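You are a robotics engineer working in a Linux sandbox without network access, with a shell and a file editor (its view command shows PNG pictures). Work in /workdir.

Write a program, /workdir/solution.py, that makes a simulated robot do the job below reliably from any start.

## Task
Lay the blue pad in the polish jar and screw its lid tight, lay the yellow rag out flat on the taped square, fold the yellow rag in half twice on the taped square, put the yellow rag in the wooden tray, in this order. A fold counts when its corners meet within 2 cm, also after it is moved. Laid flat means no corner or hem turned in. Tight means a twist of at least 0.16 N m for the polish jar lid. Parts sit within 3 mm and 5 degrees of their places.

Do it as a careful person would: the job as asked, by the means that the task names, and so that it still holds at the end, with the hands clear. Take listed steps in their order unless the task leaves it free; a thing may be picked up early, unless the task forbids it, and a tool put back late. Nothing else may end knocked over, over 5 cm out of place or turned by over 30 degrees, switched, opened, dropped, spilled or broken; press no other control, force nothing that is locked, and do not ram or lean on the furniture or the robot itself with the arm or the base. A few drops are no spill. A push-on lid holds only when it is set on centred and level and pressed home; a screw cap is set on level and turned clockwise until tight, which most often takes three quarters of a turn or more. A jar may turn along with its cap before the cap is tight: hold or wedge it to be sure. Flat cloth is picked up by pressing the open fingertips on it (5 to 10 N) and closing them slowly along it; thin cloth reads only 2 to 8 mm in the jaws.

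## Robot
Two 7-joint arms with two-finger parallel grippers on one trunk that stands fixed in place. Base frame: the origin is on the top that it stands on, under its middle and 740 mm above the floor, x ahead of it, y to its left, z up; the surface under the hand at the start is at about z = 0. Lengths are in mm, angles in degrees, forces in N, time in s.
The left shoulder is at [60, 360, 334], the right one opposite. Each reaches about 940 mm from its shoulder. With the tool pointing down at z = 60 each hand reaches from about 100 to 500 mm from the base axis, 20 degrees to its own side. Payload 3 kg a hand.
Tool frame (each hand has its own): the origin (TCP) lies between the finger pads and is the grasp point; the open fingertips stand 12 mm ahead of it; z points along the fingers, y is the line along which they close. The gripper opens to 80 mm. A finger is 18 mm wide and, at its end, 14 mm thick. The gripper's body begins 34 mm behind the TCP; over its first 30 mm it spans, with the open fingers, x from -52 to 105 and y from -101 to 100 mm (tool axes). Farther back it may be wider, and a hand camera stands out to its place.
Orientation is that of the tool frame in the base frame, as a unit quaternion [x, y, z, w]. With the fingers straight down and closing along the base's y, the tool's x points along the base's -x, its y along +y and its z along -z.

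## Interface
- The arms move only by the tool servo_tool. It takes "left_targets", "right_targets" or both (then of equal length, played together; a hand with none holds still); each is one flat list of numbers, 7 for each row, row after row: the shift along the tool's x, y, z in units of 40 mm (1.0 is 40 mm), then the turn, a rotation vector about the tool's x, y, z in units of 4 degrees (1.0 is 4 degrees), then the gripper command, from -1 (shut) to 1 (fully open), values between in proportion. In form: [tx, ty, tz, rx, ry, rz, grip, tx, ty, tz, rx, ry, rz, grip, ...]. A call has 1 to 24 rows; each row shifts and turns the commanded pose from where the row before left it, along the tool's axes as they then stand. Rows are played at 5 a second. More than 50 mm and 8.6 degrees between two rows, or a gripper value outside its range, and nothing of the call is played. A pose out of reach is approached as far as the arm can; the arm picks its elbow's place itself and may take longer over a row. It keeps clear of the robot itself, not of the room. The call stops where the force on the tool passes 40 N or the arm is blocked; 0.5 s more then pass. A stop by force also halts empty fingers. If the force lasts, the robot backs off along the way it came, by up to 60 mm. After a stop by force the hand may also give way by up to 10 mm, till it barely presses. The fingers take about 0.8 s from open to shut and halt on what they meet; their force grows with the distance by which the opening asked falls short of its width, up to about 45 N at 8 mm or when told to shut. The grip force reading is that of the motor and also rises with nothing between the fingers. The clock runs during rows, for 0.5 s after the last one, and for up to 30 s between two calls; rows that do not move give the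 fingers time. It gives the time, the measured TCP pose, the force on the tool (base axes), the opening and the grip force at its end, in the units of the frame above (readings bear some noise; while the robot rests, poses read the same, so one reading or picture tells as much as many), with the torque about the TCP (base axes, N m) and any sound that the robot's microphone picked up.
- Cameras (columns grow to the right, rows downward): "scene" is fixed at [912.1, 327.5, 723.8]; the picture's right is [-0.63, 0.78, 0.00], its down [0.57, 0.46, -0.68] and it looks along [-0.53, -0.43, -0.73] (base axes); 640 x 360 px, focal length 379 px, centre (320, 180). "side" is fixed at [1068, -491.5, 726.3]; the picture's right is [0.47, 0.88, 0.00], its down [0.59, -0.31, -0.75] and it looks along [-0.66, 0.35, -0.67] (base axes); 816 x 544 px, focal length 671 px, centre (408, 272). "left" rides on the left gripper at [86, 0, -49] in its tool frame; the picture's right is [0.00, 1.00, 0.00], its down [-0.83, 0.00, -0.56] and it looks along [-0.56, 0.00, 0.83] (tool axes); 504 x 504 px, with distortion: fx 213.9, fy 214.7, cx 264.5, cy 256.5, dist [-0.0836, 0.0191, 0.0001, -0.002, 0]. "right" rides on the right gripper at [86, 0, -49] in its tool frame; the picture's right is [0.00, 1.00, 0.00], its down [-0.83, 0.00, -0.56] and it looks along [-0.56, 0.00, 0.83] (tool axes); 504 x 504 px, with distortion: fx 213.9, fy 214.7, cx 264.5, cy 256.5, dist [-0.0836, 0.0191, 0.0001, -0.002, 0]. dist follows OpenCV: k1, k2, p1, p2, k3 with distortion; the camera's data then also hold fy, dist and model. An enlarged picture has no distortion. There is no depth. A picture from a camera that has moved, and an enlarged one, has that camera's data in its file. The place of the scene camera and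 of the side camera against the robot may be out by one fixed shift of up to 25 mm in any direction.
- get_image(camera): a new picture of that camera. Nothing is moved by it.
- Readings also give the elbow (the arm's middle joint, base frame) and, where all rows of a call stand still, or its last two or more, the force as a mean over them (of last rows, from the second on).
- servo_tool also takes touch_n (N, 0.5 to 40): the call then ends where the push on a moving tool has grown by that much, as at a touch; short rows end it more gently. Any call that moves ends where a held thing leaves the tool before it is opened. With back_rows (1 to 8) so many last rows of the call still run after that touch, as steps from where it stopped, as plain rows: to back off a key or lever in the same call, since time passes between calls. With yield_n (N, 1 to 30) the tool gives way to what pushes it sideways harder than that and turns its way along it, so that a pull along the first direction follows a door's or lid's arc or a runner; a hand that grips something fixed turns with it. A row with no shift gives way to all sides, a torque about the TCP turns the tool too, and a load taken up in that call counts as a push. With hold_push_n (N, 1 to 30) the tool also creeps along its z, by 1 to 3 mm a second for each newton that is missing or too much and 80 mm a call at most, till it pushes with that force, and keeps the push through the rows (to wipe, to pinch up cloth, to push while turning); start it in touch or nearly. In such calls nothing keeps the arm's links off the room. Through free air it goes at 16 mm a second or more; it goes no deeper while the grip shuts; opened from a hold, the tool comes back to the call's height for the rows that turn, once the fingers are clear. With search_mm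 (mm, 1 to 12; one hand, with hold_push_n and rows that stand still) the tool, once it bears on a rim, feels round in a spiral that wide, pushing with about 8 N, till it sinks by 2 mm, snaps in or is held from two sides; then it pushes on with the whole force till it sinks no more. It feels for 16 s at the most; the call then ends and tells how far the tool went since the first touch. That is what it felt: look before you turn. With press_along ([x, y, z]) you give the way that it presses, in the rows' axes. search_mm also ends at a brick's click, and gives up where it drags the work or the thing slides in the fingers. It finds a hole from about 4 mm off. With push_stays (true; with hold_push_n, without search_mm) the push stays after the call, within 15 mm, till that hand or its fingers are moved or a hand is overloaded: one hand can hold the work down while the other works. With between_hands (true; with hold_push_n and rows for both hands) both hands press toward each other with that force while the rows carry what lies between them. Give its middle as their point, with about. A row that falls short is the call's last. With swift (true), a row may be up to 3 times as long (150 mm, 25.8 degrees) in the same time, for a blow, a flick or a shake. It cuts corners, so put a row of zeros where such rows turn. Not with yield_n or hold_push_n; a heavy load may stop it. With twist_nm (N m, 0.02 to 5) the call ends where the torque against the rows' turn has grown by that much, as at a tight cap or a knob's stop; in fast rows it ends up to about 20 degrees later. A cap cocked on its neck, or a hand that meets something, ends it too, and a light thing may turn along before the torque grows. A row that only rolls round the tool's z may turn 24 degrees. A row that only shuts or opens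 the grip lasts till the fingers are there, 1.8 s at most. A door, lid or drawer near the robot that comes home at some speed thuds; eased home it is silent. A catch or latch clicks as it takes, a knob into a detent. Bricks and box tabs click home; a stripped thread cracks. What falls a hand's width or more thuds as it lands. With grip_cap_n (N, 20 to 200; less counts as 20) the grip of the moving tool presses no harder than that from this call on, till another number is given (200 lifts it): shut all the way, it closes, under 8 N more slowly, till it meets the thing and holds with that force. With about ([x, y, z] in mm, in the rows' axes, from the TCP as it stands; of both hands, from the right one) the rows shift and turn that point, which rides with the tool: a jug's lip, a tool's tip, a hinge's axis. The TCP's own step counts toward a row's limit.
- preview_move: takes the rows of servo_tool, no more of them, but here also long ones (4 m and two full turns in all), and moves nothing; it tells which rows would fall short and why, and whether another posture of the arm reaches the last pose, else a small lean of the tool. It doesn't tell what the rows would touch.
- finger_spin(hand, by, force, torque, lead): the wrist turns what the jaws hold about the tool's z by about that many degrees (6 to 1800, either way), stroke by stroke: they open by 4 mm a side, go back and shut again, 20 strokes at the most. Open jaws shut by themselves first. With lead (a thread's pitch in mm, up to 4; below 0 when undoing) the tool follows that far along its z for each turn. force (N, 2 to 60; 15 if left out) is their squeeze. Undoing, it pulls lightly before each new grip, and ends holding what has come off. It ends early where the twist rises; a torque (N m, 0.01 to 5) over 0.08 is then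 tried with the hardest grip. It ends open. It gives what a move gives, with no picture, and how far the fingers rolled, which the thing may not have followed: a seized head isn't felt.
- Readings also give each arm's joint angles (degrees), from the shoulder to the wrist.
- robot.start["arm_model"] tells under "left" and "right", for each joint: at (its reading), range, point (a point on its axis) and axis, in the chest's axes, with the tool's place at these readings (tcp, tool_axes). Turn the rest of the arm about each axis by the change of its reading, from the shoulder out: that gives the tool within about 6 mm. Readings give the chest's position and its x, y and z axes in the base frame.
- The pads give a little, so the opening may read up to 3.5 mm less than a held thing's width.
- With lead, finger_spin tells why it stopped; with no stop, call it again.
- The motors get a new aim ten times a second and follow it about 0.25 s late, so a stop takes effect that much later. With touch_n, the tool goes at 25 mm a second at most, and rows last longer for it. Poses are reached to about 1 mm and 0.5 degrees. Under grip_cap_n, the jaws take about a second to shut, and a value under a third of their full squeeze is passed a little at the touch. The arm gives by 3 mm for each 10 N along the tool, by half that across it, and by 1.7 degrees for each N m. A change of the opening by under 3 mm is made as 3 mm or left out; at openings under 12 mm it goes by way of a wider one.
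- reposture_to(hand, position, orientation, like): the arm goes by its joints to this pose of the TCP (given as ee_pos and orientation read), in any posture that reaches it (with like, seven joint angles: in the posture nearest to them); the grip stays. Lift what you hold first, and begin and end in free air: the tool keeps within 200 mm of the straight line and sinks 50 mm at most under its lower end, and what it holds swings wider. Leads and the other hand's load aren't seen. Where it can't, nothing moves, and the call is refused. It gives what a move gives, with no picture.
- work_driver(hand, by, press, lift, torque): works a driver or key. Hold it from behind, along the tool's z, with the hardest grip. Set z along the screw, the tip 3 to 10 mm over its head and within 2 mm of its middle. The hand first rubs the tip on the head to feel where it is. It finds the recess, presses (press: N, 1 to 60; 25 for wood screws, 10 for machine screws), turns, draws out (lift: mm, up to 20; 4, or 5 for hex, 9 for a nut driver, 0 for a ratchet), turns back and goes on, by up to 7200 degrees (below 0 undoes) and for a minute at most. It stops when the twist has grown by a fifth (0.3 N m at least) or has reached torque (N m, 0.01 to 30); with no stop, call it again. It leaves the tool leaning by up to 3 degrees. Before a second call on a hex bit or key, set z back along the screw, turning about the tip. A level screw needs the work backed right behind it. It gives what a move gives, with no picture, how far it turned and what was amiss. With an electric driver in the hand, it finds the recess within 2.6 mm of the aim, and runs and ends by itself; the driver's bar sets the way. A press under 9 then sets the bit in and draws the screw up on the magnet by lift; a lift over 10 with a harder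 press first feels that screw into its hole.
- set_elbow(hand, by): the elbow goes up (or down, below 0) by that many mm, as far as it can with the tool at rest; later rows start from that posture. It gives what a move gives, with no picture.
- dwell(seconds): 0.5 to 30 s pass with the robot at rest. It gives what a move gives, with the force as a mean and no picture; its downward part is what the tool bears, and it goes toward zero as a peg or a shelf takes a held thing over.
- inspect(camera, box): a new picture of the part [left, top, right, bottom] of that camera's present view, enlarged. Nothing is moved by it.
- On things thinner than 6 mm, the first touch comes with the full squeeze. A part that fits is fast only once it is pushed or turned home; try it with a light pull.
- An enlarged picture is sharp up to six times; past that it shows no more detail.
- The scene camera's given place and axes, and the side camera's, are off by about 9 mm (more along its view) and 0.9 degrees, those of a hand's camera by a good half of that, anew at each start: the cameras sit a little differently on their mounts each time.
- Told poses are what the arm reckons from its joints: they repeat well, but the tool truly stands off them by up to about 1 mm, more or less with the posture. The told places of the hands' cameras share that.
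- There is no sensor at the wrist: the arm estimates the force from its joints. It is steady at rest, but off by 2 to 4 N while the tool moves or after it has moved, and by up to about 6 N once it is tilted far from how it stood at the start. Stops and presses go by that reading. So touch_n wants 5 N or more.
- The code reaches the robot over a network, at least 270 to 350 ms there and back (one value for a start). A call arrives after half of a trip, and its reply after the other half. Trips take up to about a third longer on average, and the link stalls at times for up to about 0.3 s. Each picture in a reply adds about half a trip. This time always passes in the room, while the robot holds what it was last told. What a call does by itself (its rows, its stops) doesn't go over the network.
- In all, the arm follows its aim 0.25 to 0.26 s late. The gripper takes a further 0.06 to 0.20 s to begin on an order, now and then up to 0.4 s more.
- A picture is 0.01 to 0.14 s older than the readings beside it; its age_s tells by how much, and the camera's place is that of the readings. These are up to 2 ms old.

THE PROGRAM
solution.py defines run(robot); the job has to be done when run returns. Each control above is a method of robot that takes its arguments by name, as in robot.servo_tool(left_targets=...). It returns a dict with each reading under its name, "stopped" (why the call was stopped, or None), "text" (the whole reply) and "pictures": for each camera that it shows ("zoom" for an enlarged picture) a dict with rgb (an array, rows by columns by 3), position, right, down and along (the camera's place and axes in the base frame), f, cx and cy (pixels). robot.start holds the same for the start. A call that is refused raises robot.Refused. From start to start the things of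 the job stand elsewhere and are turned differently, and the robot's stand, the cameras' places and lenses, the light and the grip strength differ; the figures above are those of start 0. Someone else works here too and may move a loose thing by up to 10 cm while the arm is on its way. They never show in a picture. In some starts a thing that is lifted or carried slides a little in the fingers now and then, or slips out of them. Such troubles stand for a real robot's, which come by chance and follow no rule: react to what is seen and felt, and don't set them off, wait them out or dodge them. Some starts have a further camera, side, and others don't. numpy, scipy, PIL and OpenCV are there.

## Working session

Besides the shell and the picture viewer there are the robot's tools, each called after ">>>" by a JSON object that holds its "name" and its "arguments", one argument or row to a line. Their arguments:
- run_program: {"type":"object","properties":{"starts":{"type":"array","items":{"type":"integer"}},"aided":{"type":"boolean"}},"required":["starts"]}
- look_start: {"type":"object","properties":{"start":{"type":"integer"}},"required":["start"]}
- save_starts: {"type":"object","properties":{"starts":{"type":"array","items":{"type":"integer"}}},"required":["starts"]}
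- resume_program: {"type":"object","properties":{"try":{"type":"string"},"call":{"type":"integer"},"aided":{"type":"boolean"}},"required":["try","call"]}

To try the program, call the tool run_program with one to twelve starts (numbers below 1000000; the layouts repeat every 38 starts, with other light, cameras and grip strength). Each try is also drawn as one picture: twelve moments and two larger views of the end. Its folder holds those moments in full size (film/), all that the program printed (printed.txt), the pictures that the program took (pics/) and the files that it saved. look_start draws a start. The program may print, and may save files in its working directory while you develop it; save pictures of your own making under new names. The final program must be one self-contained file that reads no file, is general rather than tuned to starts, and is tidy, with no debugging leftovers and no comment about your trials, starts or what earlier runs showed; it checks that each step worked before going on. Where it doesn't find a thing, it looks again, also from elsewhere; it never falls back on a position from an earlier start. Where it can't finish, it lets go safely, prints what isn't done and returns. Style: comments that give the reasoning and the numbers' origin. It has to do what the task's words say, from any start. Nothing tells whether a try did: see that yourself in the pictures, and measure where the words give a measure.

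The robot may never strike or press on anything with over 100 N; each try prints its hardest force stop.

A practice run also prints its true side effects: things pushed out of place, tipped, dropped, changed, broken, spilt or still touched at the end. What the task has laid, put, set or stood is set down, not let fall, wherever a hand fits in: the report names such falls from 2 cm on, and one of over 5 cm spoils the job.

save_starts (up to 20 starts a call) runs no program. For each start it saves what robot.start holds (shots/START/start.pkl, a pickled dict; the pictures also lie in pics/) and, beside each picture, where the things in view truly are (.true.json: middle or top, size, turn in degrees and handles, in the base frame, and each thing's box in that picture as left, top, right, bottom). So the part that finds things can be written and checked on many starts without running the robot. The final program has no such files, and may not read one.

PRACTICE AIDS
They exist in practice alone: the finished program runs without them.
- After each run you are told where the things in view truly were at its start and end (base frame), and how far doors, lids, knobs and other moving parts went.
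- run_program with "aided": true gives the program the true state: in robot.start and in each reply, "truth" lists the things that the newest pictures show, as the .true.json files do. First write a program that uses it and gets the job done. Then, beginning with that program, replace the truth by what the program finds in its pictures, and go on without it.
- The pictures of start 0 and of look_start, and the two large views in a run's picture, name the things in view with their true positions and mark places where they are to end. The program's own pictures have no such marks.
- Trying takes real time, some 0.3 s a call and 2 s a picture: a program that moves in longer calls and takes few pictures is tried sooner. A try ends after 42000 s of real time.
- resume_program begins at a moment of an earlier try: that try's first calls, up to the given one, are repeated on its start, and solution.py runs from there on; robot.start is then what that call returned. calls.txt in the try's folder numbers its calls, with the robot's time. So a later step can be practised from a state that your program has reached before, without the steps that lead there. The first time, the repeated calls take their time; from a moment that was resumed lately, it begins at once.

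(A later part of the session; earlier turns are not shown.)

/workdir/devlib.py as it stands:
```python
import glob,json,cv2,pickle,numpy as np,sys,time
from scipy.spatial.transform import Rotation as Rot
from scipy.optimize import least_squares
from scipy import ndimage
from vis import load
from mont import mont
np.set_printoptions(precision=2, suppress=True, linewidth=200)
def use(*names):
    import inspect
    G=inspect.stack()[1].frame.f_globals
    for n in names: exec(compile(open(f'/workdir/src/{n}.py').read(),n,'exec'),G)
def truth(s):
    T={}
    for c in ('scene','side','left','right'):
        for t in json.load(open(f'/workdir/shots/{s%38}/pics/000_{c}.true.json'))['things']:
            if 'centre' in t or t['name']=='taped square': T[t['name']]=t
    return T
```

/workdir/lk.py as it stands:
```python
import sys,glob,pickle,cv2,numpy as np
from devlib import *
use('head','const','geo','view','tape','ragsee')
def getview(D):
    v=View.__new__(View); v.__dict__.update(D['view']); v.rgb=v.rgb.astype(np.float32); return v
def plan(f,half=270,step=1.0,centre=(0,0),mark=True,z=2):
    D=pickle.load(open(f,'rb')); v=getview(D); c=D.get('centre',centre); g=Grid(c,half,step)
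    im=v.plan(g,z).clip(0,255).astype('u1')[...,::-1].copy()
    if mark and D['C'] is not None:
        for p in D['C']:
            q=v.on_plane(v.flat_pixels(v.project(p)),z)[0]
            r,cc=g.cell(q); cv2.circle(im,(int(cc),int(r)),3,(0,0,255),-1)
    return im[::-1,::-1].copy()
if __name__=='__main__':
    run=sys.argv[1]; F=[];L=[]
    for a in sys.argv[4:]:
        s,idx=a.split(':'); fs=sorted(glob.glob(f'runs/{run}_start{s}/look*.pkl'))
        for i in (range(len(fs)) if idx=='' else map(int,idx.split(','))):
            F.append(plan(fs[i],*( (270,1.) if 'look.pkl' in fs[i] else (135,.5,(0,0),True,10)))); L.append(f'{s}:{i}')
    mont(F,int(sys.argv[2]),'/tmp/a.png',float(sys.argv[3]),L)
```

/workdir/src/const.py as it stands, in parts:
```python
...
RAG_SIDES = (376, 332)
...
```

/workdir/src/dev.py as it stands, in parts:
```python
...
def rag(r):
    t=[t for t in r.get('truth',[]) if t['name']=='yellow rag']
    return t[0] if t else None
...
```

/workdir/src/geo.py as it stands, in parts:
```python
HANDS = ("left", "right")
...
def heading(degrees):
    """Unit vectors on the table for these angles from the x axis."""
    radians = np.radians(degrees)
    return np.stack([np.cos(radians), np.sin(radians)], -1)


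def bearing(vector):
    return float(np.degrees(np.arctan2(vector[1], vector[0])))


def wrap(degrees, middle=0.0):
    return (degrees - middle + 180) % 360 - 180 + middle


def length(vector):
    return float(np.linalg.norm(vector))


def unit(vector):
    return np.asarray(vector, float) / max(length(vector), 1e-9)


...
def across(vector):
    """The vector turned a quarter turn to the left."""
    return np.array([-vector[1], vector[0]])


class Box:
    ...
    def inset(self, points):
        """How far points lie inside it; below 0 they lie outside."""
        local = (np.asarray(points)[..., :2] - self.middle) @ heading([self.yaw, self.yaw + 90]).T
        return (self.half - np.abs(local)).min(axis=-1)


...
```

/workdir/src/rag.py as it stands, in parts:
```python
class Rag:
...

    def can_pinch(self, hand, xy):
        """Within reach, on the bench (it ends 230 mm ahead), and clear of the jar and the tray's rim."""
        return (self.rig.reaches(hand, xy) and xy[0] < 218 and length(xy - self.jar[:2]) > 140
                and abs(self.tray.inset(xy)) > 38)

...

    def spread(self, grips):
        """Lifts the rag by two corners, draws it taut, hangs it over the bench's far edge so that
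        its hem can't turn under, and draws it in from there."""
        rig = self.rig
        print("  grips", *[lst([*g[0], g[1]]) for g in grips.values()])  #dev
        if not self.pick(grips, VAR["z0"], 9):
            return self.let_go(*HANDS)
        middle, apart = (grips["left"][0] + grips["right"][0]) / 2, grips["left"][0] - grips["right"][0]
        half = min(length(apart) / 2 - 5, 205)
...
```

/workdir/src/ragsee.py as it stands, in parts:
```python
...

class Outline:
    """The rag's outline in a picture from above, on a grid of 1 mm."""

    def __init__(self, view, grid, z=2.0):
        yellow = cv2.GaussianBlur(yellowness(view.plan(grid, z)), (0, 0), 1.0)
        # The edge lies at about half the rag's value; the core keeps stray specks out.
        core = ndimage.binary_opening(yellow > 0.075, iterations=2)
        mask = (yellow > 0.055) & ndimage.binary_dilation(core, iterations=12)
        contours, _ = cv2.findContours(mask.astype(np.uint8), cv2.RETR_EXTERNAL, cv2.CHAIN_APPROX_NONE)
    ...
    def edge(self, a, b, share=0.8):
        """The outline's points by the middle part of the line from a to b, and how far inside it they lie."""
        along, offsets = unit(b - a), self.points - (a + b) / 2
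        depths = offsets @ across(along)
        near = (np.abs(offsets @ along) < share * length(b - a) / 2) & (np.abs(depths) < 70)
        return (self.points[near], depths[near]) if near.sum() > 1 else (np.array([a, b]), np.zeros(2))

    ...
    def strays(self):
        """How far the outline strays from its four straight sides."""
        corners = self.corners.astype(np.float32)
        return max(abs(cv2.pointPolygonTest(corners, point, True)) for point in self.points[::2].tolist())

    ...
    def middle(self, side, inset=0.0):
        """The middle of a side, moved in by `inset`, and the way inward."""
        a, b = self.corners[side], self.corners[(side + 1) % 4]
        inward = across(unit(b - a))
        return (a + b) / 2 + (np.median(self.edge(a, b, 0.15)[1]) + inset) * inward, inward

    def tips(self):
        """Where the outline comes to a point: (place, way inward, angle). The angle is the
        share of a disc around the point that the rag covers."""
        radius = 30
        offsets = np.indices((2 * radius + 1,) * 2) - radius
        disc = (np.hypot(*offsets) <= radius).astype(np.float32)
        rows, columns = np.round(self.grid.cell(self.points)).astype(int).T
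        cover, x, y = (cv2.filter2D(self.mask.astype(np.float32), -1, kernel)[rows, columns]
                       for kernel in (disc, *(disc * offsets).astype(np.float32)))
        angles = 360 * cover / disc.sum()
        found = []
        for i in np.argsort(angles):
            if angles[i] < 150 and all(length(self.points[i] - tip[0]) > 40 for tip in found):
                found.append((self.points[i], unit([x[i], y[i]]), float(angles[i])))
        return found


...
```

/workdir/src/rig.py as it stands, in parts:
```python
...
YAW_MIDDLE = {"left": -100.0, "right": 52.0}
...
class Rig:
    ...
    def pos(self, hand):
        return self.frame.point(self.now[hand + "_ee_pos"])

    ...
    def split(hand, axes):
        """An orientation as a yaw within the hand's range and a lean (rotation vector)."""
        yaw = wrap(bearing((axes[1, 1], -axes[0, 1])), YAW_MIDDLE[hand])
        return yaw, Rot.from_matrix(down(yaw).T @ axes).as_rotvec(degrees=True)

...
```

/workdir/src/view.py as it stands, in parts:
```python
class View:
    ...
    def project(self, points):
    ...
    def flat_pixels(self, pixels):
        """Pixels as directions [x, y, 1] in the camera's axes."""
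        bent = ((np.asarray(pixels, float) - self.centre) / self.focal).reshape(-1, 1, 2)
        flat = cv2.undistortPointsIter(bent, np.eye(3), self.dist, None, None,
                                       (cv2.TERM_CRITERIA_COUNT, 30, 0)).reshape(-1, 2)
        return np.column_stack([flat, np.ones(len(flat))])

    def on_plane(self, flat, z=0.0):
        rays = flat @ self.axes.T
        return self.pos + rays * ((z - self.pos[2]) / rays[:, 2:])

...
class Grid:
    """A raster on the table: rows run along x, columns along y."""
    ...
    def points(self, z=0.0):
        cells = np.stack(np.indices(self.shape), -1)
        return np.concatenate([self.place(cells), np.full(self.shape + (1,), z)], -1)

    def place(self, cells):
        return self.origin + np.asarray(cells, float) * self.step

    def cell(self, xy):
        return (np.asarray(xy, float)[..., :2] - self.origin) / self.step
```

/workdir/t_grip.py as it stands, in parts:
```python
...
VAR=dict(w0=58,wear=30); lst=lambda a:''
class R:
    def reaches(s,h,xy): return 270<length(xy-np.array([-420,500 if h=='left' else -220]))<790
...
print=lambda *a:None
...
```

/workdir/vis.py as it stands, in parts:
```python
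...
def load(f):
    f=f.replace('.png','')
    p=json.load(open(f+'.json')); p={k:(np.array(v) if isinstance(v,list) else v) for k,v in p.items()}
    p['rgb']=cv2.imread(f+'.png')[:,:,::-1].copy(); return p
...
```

View /tmp/a.png

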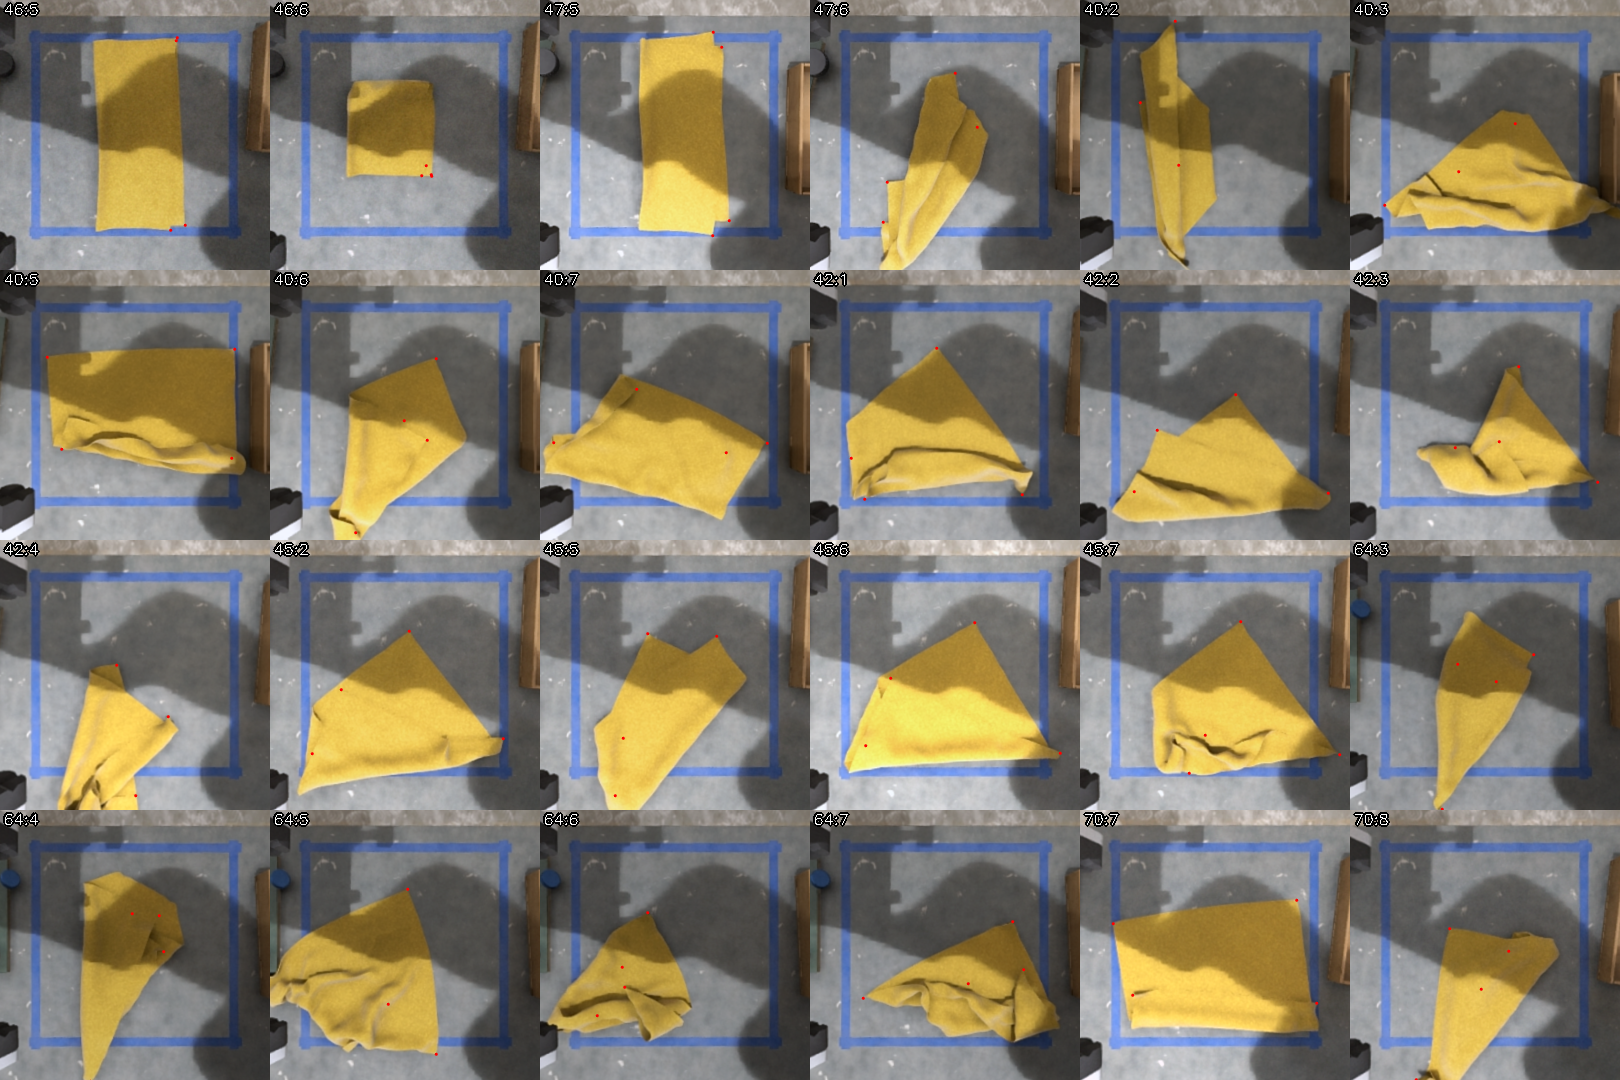

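```bash
cd /workdir; cat t_grip.py; cat > mk_set.py <<'E'
import sys,glob,pickle,os,numpy as np
from lk import *
from multiprocessing import Pool
def one(f):
    D=pickle.load(open(f,'rb'))
    if 'view' not in D or D.get('C') is None or D.get('t') is None: return None
    v=getview(D)
    if abs(v.pos[2]-380)>120: return None
    o=Outline(v,Grid((0,0),330),2)
    if o.area<15e3 or o.points[:,1].min()<-320: return None
    P=np.array([v.on_plane(v.flat_pixels(v.project(p)),2)[0][:2] for p in D['C']])
    return dict(f=f,C=D['C'],P=P,open=D['t']['lies_open'],top=D['t']['top_z'],points=o.points,area=o.area,sides=o.sides,strays=o.strays())
if __name__=='__main__':
    old=pickle.load(open('/tmp/set.pkl','rb')) if os.path.exists('/tmp/set.pkl') else []
    have={d['f'] for d in old}
    F=[f for f in sorted(glob.glob('runs/0[3-9]*/look*_look.pkl')) if f not in have]
    with Pool(8) as p: R=[r for r in p.map(one,F) if r]
    pickle.dump(old+R,open('/tmp/set.pkl','wb')); print(len(F),len(R),len(old+R))
E
nproc; time python mk_set.py
```

```text
import sys,glob,pickle
from lk import *
use('rig','rag')
VAR=dict(w0=58,wear=30); lst=lambda a:''
class R:
    def reaches(s,h,xy): return 270<length(xy-np.array([-420,500 if h=='left' else -220]))<790
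import builtins
print=lambda *a:None
F=[];L=[]
for a in sys.argv[2:]:
    s,idx=a.split(':'); fs=sorted(glob.glob(f'runs/{sys.argv[1]}_start{s}/look*_look.pkl'))
    for i in map(int,idx.split(',')):
        D=pickle.load(open(fs[i],'rb')); o=Outline(getview(D),Grid((0,0),330))
        r=Rag(R(),None,at((-20,310),60)); r.tray=Box((30,-360),120,0); r.handled=[np.array([-150,160]),np.array([-150,-160])] if i else []
        g=r.best_grips(o); im=plan(fs[i],330,1.5)
        P=lambda xy:(int((330-xy[1])/1.5),int((330-xy[0])/1.5))
        for t in o.tips(): cv2.putText(im,'%d'%t[2],P(t[0]),0,.5,(255,255,255),1)
        for h,(xy,y,w) in (g or {}).items(): cv2.circle(im,P(xy),7,(0,255,0) if h=='left' else (255,0,255),2)
        F.append(im); L.append(f'{s}:{i}')
mont(F,6,'/tmp/a.png',.6,L)
2
380 368 368
real	0m13.290s
user	0m20.647s
sys	0m4.898s
```

```bash
cd /workdir; cat > t_pair.py <<'E'
import sys,pickle,itertools,numpy as np
from lk import *
S=pickle.load(open('/tmp/set.pkl','rb'))
def mk(d):
    o=Outline.__new__(Outline); o.grid=Grid((0,0),330); o.points=d['points']; o.area=d['area']
    o.mask=cv2.drawContours(np.zeros(o.grid.shape,np.uint8),[np.round(o.grid.cell(o.points))[:,::-1].astype(np.int32)],0,1,-1)
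    o.centre=o.grid.place(np.argwhere(o.mask).mean(axis=0)); return o
def sidefit(o,tip,r0=10,r1=70):
    i=np.linalg.norm(o.points-tip,axis=1).argmin(); n=len(o.points); out=[]
    for sg in (1,-1):
        P=o.points[(i+sg*np.arange(n//2))%n]; r=np.linalg.norm(P-tip,axis=1); Q=P[np.argmax(r>r0):np.argmax(r>r1)]
        if len(Q)<5: return 0,99
        m=Q.mean(0); u=np.linalg.svd(Q-m)[2][0]; u*=np.sign(u@(m-tip)); out.append((u,np.abs((Q-m)@across(u)).max(),abs((tip-m)@across(u))))
    return np.degrees(np.arccos(np.clip(out[0][0]@out[1][0],-1,1))),max(out[0][1],out[1][1]),max(out[0][2],out[1][2])
if __name__=='__main__':
    T=[];PP=[]
    for n,d in enumerate(S):
        C=d['C']; dd=[length(C[i]-C[j]) for i in range(4) for j in range(i)]
        if d['open']>.9 or sum(x<45 for x in dd)>=2 or (abs(d['area']-33.7e3)<1.5e3 and d['top']>60): continue
        o=mk(d); tips=o.tips(); info=[]
        for t in tips:
            k=np.linalg.norm(d['P']-t[0],axis=1); f=sidefit(o,t[0]); info.append((k.argmin() if k.min()<25 else -1,t[2],*f)); T.append((info[-1][0]>=0,t[2],*f,t[0][0]))
        for (a,ia),(b,ib) in itertools.combinations(zip(tips,info),2):
            sp=length(a[0]-b[0])
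            if sp<200: continue
            good=ia[0]>=0 and ib[0]>=0 and (ia[0]-ib[0])%2==1
            PP.append((n,good,(ia[0]>=0)+(ib[0]>=0),sp,np.abs(o.edge(a[0],b[0])[1]).max(),*ia[1:],*ib[1:]))
    T=np.array([t for t in T if len(t)==6],float); PP=np.array([p for p in PP if len(p)==13],float); pickle.dump((T,PP),open('/tmp/pp.pkl','wb'))
    print(len(T),len(PP),len(set(PP[:,0])),'with good pair',len(set(PP[PP[:,1]>0,0])))
    def tab(name,x,y,bins):
        print(name,*['%g:%d/%d'%(a,y[(x>=a)&(x<b)].sum(),((x>=a)&(x<b)).sum()) for a,b in zip(bins,bins[1:])])
    tab('disc',T[:,1],T[:,0],[0,50,65,80,90,100,110,125,150]); tab('fit',T[:,2],T[:,0],[0,40,60,75,83,87,93,97,105,120,180])
    m=abs(T[:,2]-90)<8; tab('res|90',T[m,3],T[m,0],[0,1,1.5,2,3,5,99]); tab('gap|90',T[m,4],T[m,0],[0,2,4,6,10,99])
    tab('span',PP[:,3],PP[:,1],[200,240,280,300,315,340,360,385,400,600]); m=(PP[:,3]>300)&(PP[:,3]<390); tab('dev|span',PP[m,4],PP[m,1],[0,3,6,10,15,25,40,60,99])
E
python t_pair.py
```

```text
758 1069 158 with good pair 125
disc 0:3/3 50:12/15 65:34/40 80:30/41 90:84/123 100:132/191 110:73/149 125:32/196
fit 0:22/37 40:40/65 60:32/72 75:28/45 83:26/35 87:127/151 93:53/76 97:19/51 105:17/64 120:36/162
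res|90 0:38/41 1:81/92 1.5:40/53 2:21/35 3:10/21 5:29/45
gap|90 0:64/72 2:95/116 4:34/48 6:10/22 10:16/29
span 200:13/116 240:23/153 280:17/83 300:23/80 315:64/158 340:31/99 360:48/132 385:1/40 400:0/208
dev|span 0:5/7 3:31/44 6:30/44 10:29/51 15:9/35 25:13/21 40:5/17 60:44/264
```

```bash
cd /workdir; cat > t_fit.py <<'E'
import pickle,numpy as np
from scipy.optimize import minimize
T,P=pickle.load(open('/tmp/pp.pkl','rb'))
def logit(X,y,l=.3):
    X=np.c_[np.ones(len(X)),X]; f=lambda w:np.logaddexp(0,-(2*y-1)*(X@w)).sum()+l*w[1:]@w[1:]
    w=minimize(f,np.zeros(X.shape[1])).x; return w,X@w,f(w)
def tipf(disc,fit,res,gap): return np.c_[np.minimum(abs(fit-90),12)/12,np.minimum(res,4)/4,np.minimum(gap,10)/10,np.maximum(disc-90,0)/50]
w,s,f=logit(tipf(*T[:,1:5].T),T[:,0]); print(w.round(2),f,((s>0)==T[:,0]).mean())
def top1(s,name):
    g=[P[P[:,0]==n][s[P[:,0]==n].argmax()] for n in sorted(set(P[:,0]))]; g=np.array(g); print(name,'good',int(g[:,1].sum()),'one+straight',int(((g[:,1]==0)&(g[:,2]>0)&(g[:,4]<15)).sum()),'of',len(g))
sp,dev=P[:,3],P[:,4]; a,b=tipf(*P[:,5:9].T),tipf(*P[:,9:13].T)
top1(-(np.maximum(P[:,5],90)+np.maximum(P[:,9],90)-.4*np.minimum(sp,376)+(sp>391)*100-(sp<391)*(dev<20)*25),'old')
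serr=np.minimum(abs(sp-328),abs(sp-372))
for name,X in dict(a=np.c_[a+b,np.minimum(dev,40)/40,sp>388,np.minimum(serr,40)/40],b=np.c_[(a+b)[:,[0,3]],np.minimum(dev,40)/40,sp>388,np.minimum(serr,40)/40],
   c=np.c_[(a+b)[:,[0,3]],np.minimum(dev,20)/20,sp>388,np.maximum(330-sp,0)/100],d=np.c_[(a+b)[:,[3]],np.minimum(dev,20)/20,sp>388,np.maximum(330-sp,0)/100],
   e=np.c_[(a+b)[:,[0,3]],np.minimum(dev,20)/20,sp>388,np.minimum(serr,20)/20,np.maximum(330-sp,0)/100]).items():
    w,s,f=logit(X.astype(float),P[:,1]); print(w.round(2),round(f)); top1(s,name)
    best=np.array([(s[P[:,0]==n].max(),P[P[:,0]==n][s[P[:,0]==n].argmax(),1]) for n in sorted(set(P[:,0]))])
    print('   ',*['%g:%d/%d'%(x,best[m,1].sum(),m.sum()) for x,y in zip([-9,-2,-1,0,1],[-2,-1,0,1,9]) for m in [(best[:,0]>=x)&(best[:,0]<y)]])
E
python t_fit.py
```

```text
[ 2.77 -1.57 -1.07  0.68 -2.61] 403.826644608067 0.762532981530343
old good 76 one+straight 13 of 158
[ 3.01 -0.64 -0.92  0.54 -2.31 -0.38 -3.42 -1.14] 362
a good 92 one+straight 9 of 158
    -9:0/9 -2:11/28 -1:12/34 0:42/58 1:27/29
[ 2.55 -0.85 -2.15 -0.43 -3.37 -1.18] 366
b good 86 one+straight 9 of 158
    -9:0/8 -2:9/29 -1:11/35 0:41/60 1:25/26
[ 2.3  -0.94 -2.11 -0.35 -4.07 -0.96] 371
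c good 86 one+straight 11 of 158
    -9:0/8 -2:7/29 -1:19/43 0:46/63 1:14/15
[ 1.96 -2.2  -1.3  -3.86 -1.12] 385
d good 83 one+straight 20 of 158
    -9:0/6 -2:4/24 -1:27/54 0:45/66 1:7/8
[ 2.65 -0.89 -2.17 -0.32 -3.71 -0.85 -0.39] 368
e good 85 one+straight 9 of 158
    -9:0/8 -2:8/29 -1:12/33 0:40/61 1:25/27
```

```bash
cd /workdir; cp -r src old/src40; python - <<'E'
s=open('src/rag.py').read()
a=s.index('    def can_pinch'); b=s.index('    def spread')
s=s[:a]+'''    def can_pinch(self, hand, xy, yaw, opening):
        """Within reach, on the bench (it ends 230 mm ahead), with the gripper's body clear of the
        jar, and the fingers, which flare out by 30 mm, clear of the tray's rim."""
        fingers = self.tray.inset(xy + np.outer([-1, 1], heading(yaw + 90)) * (opening / 2 + 30))
        return (self.rig.reaches(hand, xy) and abs(yaw - YAW_MIDDLE[hand]) < 160 and xy[0] < 218
                and length(xy - self.jar[:2]) > 140 and (fingers.min() > 20 or max(*fingers, self.tray.inset(xy)) < -12))

    def can_spread(self, grips):
        """The hands work side by side, or the left one before or behind the right one."""
        apart = grips["left"][0] - grips["right"][0]
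        return (length(apart) > 190 and apart[1] > (-50 if abs(apart[0]) > 250 else 140)
                and all(self.can_pinch(hand, *grip) and self.tray.inset(grip[0]) < 0 for hand, grip in grips.items()))

    def doubt(self, tip):
        """Against a tip's being a clean corner: a blunt angle, or having just been in the jaws."""
        return max(tip.angle - 90, 0) + VAR["wear"] * any(length(tip.place - place) < 70 for place in self.handled)

    def best_grips(self, outline):
        """Grips for both hands on the two tips that most likely are neighbouring corners: sharp
        ones, a side's length apart, with a straight edge between them."""
        best = (np.inf, None)
        for left, right in itertools.permutations(outline.tips(), 2):
            grips = {hand: (tip.place + 12 * tip.inward, wrap(bearing(tip.inward), YAW_MIDDLE[hand]), VAR["w0"])
                     for hand, tip in zip(HANDS, (left, right))}
            span, bent = length(left.place - right.place), np.abs(outline.edge(left.place, right.place)[1]).max()
            cost = (self.doubt(left) + self.doubt(right) + 1.5 * min(bent, 20)
                    + 0.3 * max(min(RAG_SIDES) - span, 0) + 80 * (span > max(RAG_SIDES) + 15))
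            if (outline.centre - left.place) @ across(right.place - left.place) < 0:
                cost += VAR["over"]  # the rag would be turned over, which may roll the held hem up
            if cost < best[0] and self.can_spread(grips):
                best = (cost, grips)
        print("  cost %.0f" % min(best[0], 999))  #dev
        return best[1]

    def flap_grips(self, outline):
        """Grips on the upper layer of a rag folded once, well inside its loose hem."""
        hem, inward = outline.middle(2, 38)
        along = across(inward) * (outline.sides[2] / 2 - 48)
        return {"left": (hem + along, wrap(bearing(inward), 90), 44), "right": (hem - along, wrap(bearing(inward), 90), 44)}

'''+s[b:]
open('src/rag.py','w').write(s)
s=open('src/ragsee.py').read()
s=s.replace('''            if angles[i] < 150 and all(length(self.points[i] - tip[0]) > 40 for tip in found):
                found.append((self.points[i], unit([x[i], y[i]]), float(angles[i])))''','''            if angles[i] < 150 and all(length(self.points[i] - tip.place) > 40 for tip in found):
                found.append(Tip(self.points[i], unit([x[i], y[i]]), float(angles[i])))''')
s=s.replace('''class Outline:''','''Tip = namedtuple("Tip", "place inward angle")


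class Outline:''',1)
open('src/ragsee.py','w').write(s)
E
sed -i "s/VAR=dict(w0=58,wear=30)/VAR=dict(w0=58,wear=12,over=8)/; s/o=Outline(getview(D),Grid((0,0),330))/o=Outline(getview(D),Grid((0,0),330))/" t_grip.py; python t_grip.py 039 47:6 40:2,3,5,6,7 42:1,2,3,4 45:2,5,6,7 64:3,4,5,6,7 70:7,8 38:1,2,4 51:4,5,6 47:1,2,3
```

```text
(no output)
```

View /tmp/a.png

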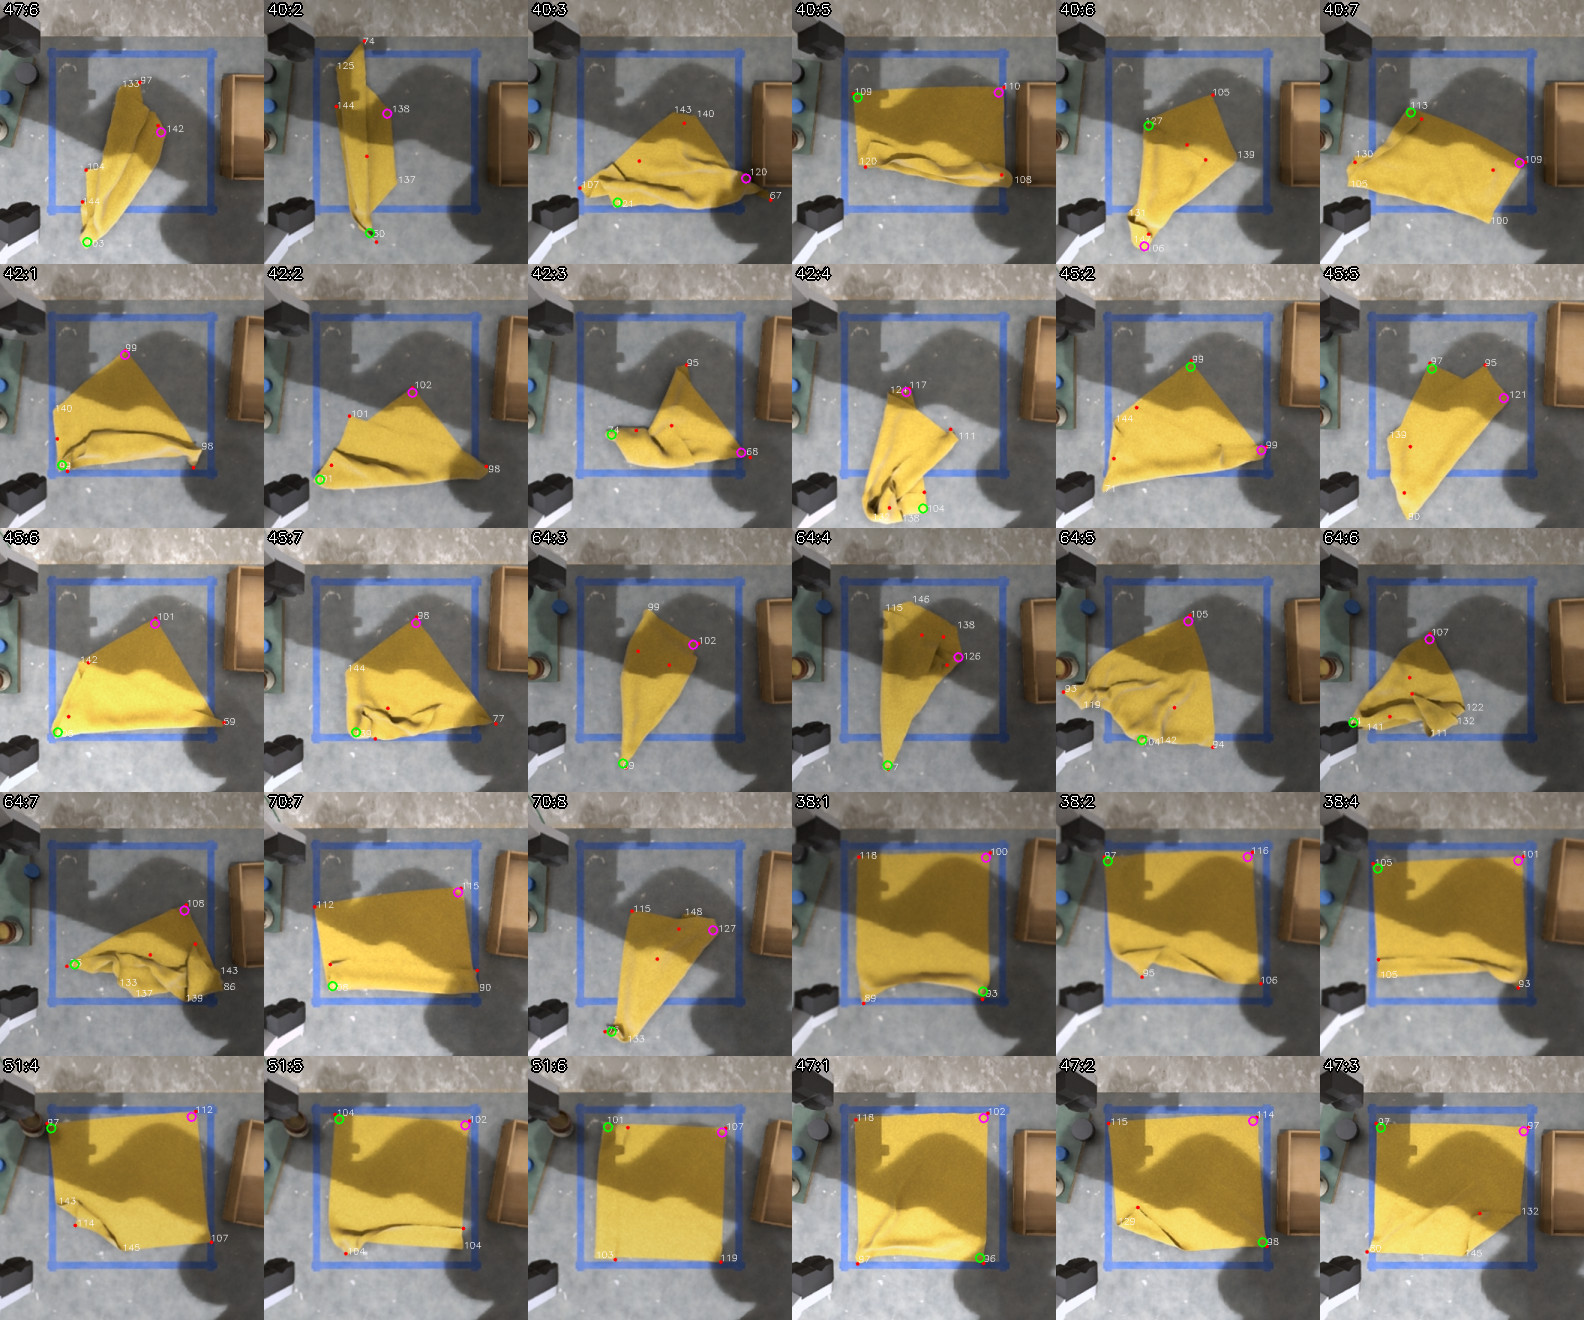

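```bash
cd /workdir; cat > t_fold.py <<'E'
import re,glob,sys
for f in sorted(sum((glob.glob(f'runs/{r}_start*/log.txt') for r in sys.argv[1:]),[])):
    T=open(f).read(); L=[l for l in T.split('\n') if l.startswith('SEEN')]; w=re.search(r'w1=(\S+)',T); ro=re.search(r'roll=(\S+)',T); sh=re.search(r' sh=(\S+)',T)
    for i,l in enumerate(L):
        if i and '| H' in l and '| F' in L[i-1]:
            a=re.match(r'SEEN \S+ (\S+) (s\d+) \S+ \| F \S+ (z\S+) \S+ top (\d+)',L[i-1]); b=re.match(r'SEEN \S+ (\S+) (s\d+) \S+ \| H (.*)',l)
            q=re.match(r'SEEN \S+ (\S+) (s\d+) \S+ \| Q .*(max \d+)',L[i+1]) if i+1<len(L) else None
            print(f[5:8],f[14:-8],'w'+(w[1] if w else ''),'r'+(ro[1] if ro else ''),sh[1] if sh else '',*a.groups(),'>',*b.groups(),*(('>',*q.groups()) if q else ()))
E
python t_fold.py 036 037 038 039
```

```text
Traceback (most recent call last):
  File "/workdir/t_fold.py", line 8, in <module>
    print(f[5:8],f[14:-8],'w'+(w[1] if w else ''),'r'+(ro[1] if ro else ''),sh[1] if sh else '',*a.groups(),'>',*b.groups(),*(('>',*q.groups()) if q else ()))
                                                                                                 ^^^^^^^^
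AttributeError: 'NoneType' object has no attribute 'groups'
```

```bash
cd /workdir; sed -i "s/^            print(f\[5/            if a and b: print(f[5/" t_fold.py; python t_fold.py 036 037 038 039
```

```text
038 40 w62 r0  [371,333,372,334] s3 z[1,1,1,1] 6 > [372,167,370,167] s4 far[-3,-1] near[-3,-5] top 14 > [194,167,192,173] s5 max 14
038 42 w54 r0  [369,333,373,336] s3 z[3,1,1,3] 4 > [375,168,371,171] s3 far[-1,-4] near[-1,-3] top 11 > [192,170,188,169] s3 max 13
038 45 w54 r30  [371,333,373,333] s3 z[1,1,2,1] 5 > [372,168,370,170] s3 far[-1,-5] near[-1,-2] top 13 > [193,168,191,169] s3 max 17
038 47 w62 r30  [368,332,374,338] s3 z[9,1,19,7] 19 > [372,166,372,172] s3 far[-2,-4] near[-20,-20] top 13 > [192,167,190,170] s3 max 18
038 51 w54 r30  [366,330,369,336] s5 z[1,1,1,2] 5 > [372,167,368,171] s6 far[3,-5] near[4,2] top 11 > [192,168,192,170] s2 max 11
038 64 w62 r0  [372,332,374,336] s4 z[1,3,1,2] 9 > [370,169,372,153] s13 far[0,-38] near[-2,-6] top 27
038 70 w62 r30  [334,371,337,371] s6 z[5,9,6,4] 9 > [335,187,336,188] s3 far[2,-6] near[0,-2] top 10 > [171,185,171,190] s2 max 14
039 38 w54 r0  [374,331,373,333] s5 z[1,1,6,4] 7 > [370,167,369,166] s4 far[1,-7] near[1,-4] top 14 > [193,168,190,169] s2 max 14
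039 39 w54 r30  [338,364,328,375] s7 z[1,1,4,1] 12 > [337,187,332,188] s3 far[0,-7] near[0,-4] top 9
039 41 w62 r30  [330,371,336,371] s5 z[1,1,10,1] 10 > [335,188,336,188] s4 far[-8,-4] near[-3,-1] top 14 > [170,185,170,188] s3 max 14
039 46 w62 r0  [368,328,370,333] s5 z[3,2,2,2] 10 > [368,170,376,163] s8 far[-7,2] near[-8,30] top 17 > [183,169,188,170] s6 max 23
039 47 w62 r30  [370,333,374,333] s7 z[15,3,12,1] 15 > [374,168,394,165] s19 far[-35,-12] near[-29,34] top 21
039 49 w54 r0  [370,334,372,336] s4 z[1,1,1,1] 6 > [373,169,372,168] s4 far[1,-2] near[1,-3] top 13 > [192,168,192,169] s2 max 16
039 51 w54 r30  [366,329,372,336] s4 z[1,1,7,2] 10 > [371,166,369,169] s4 far[2,-4] near[1,-6] top 15
```

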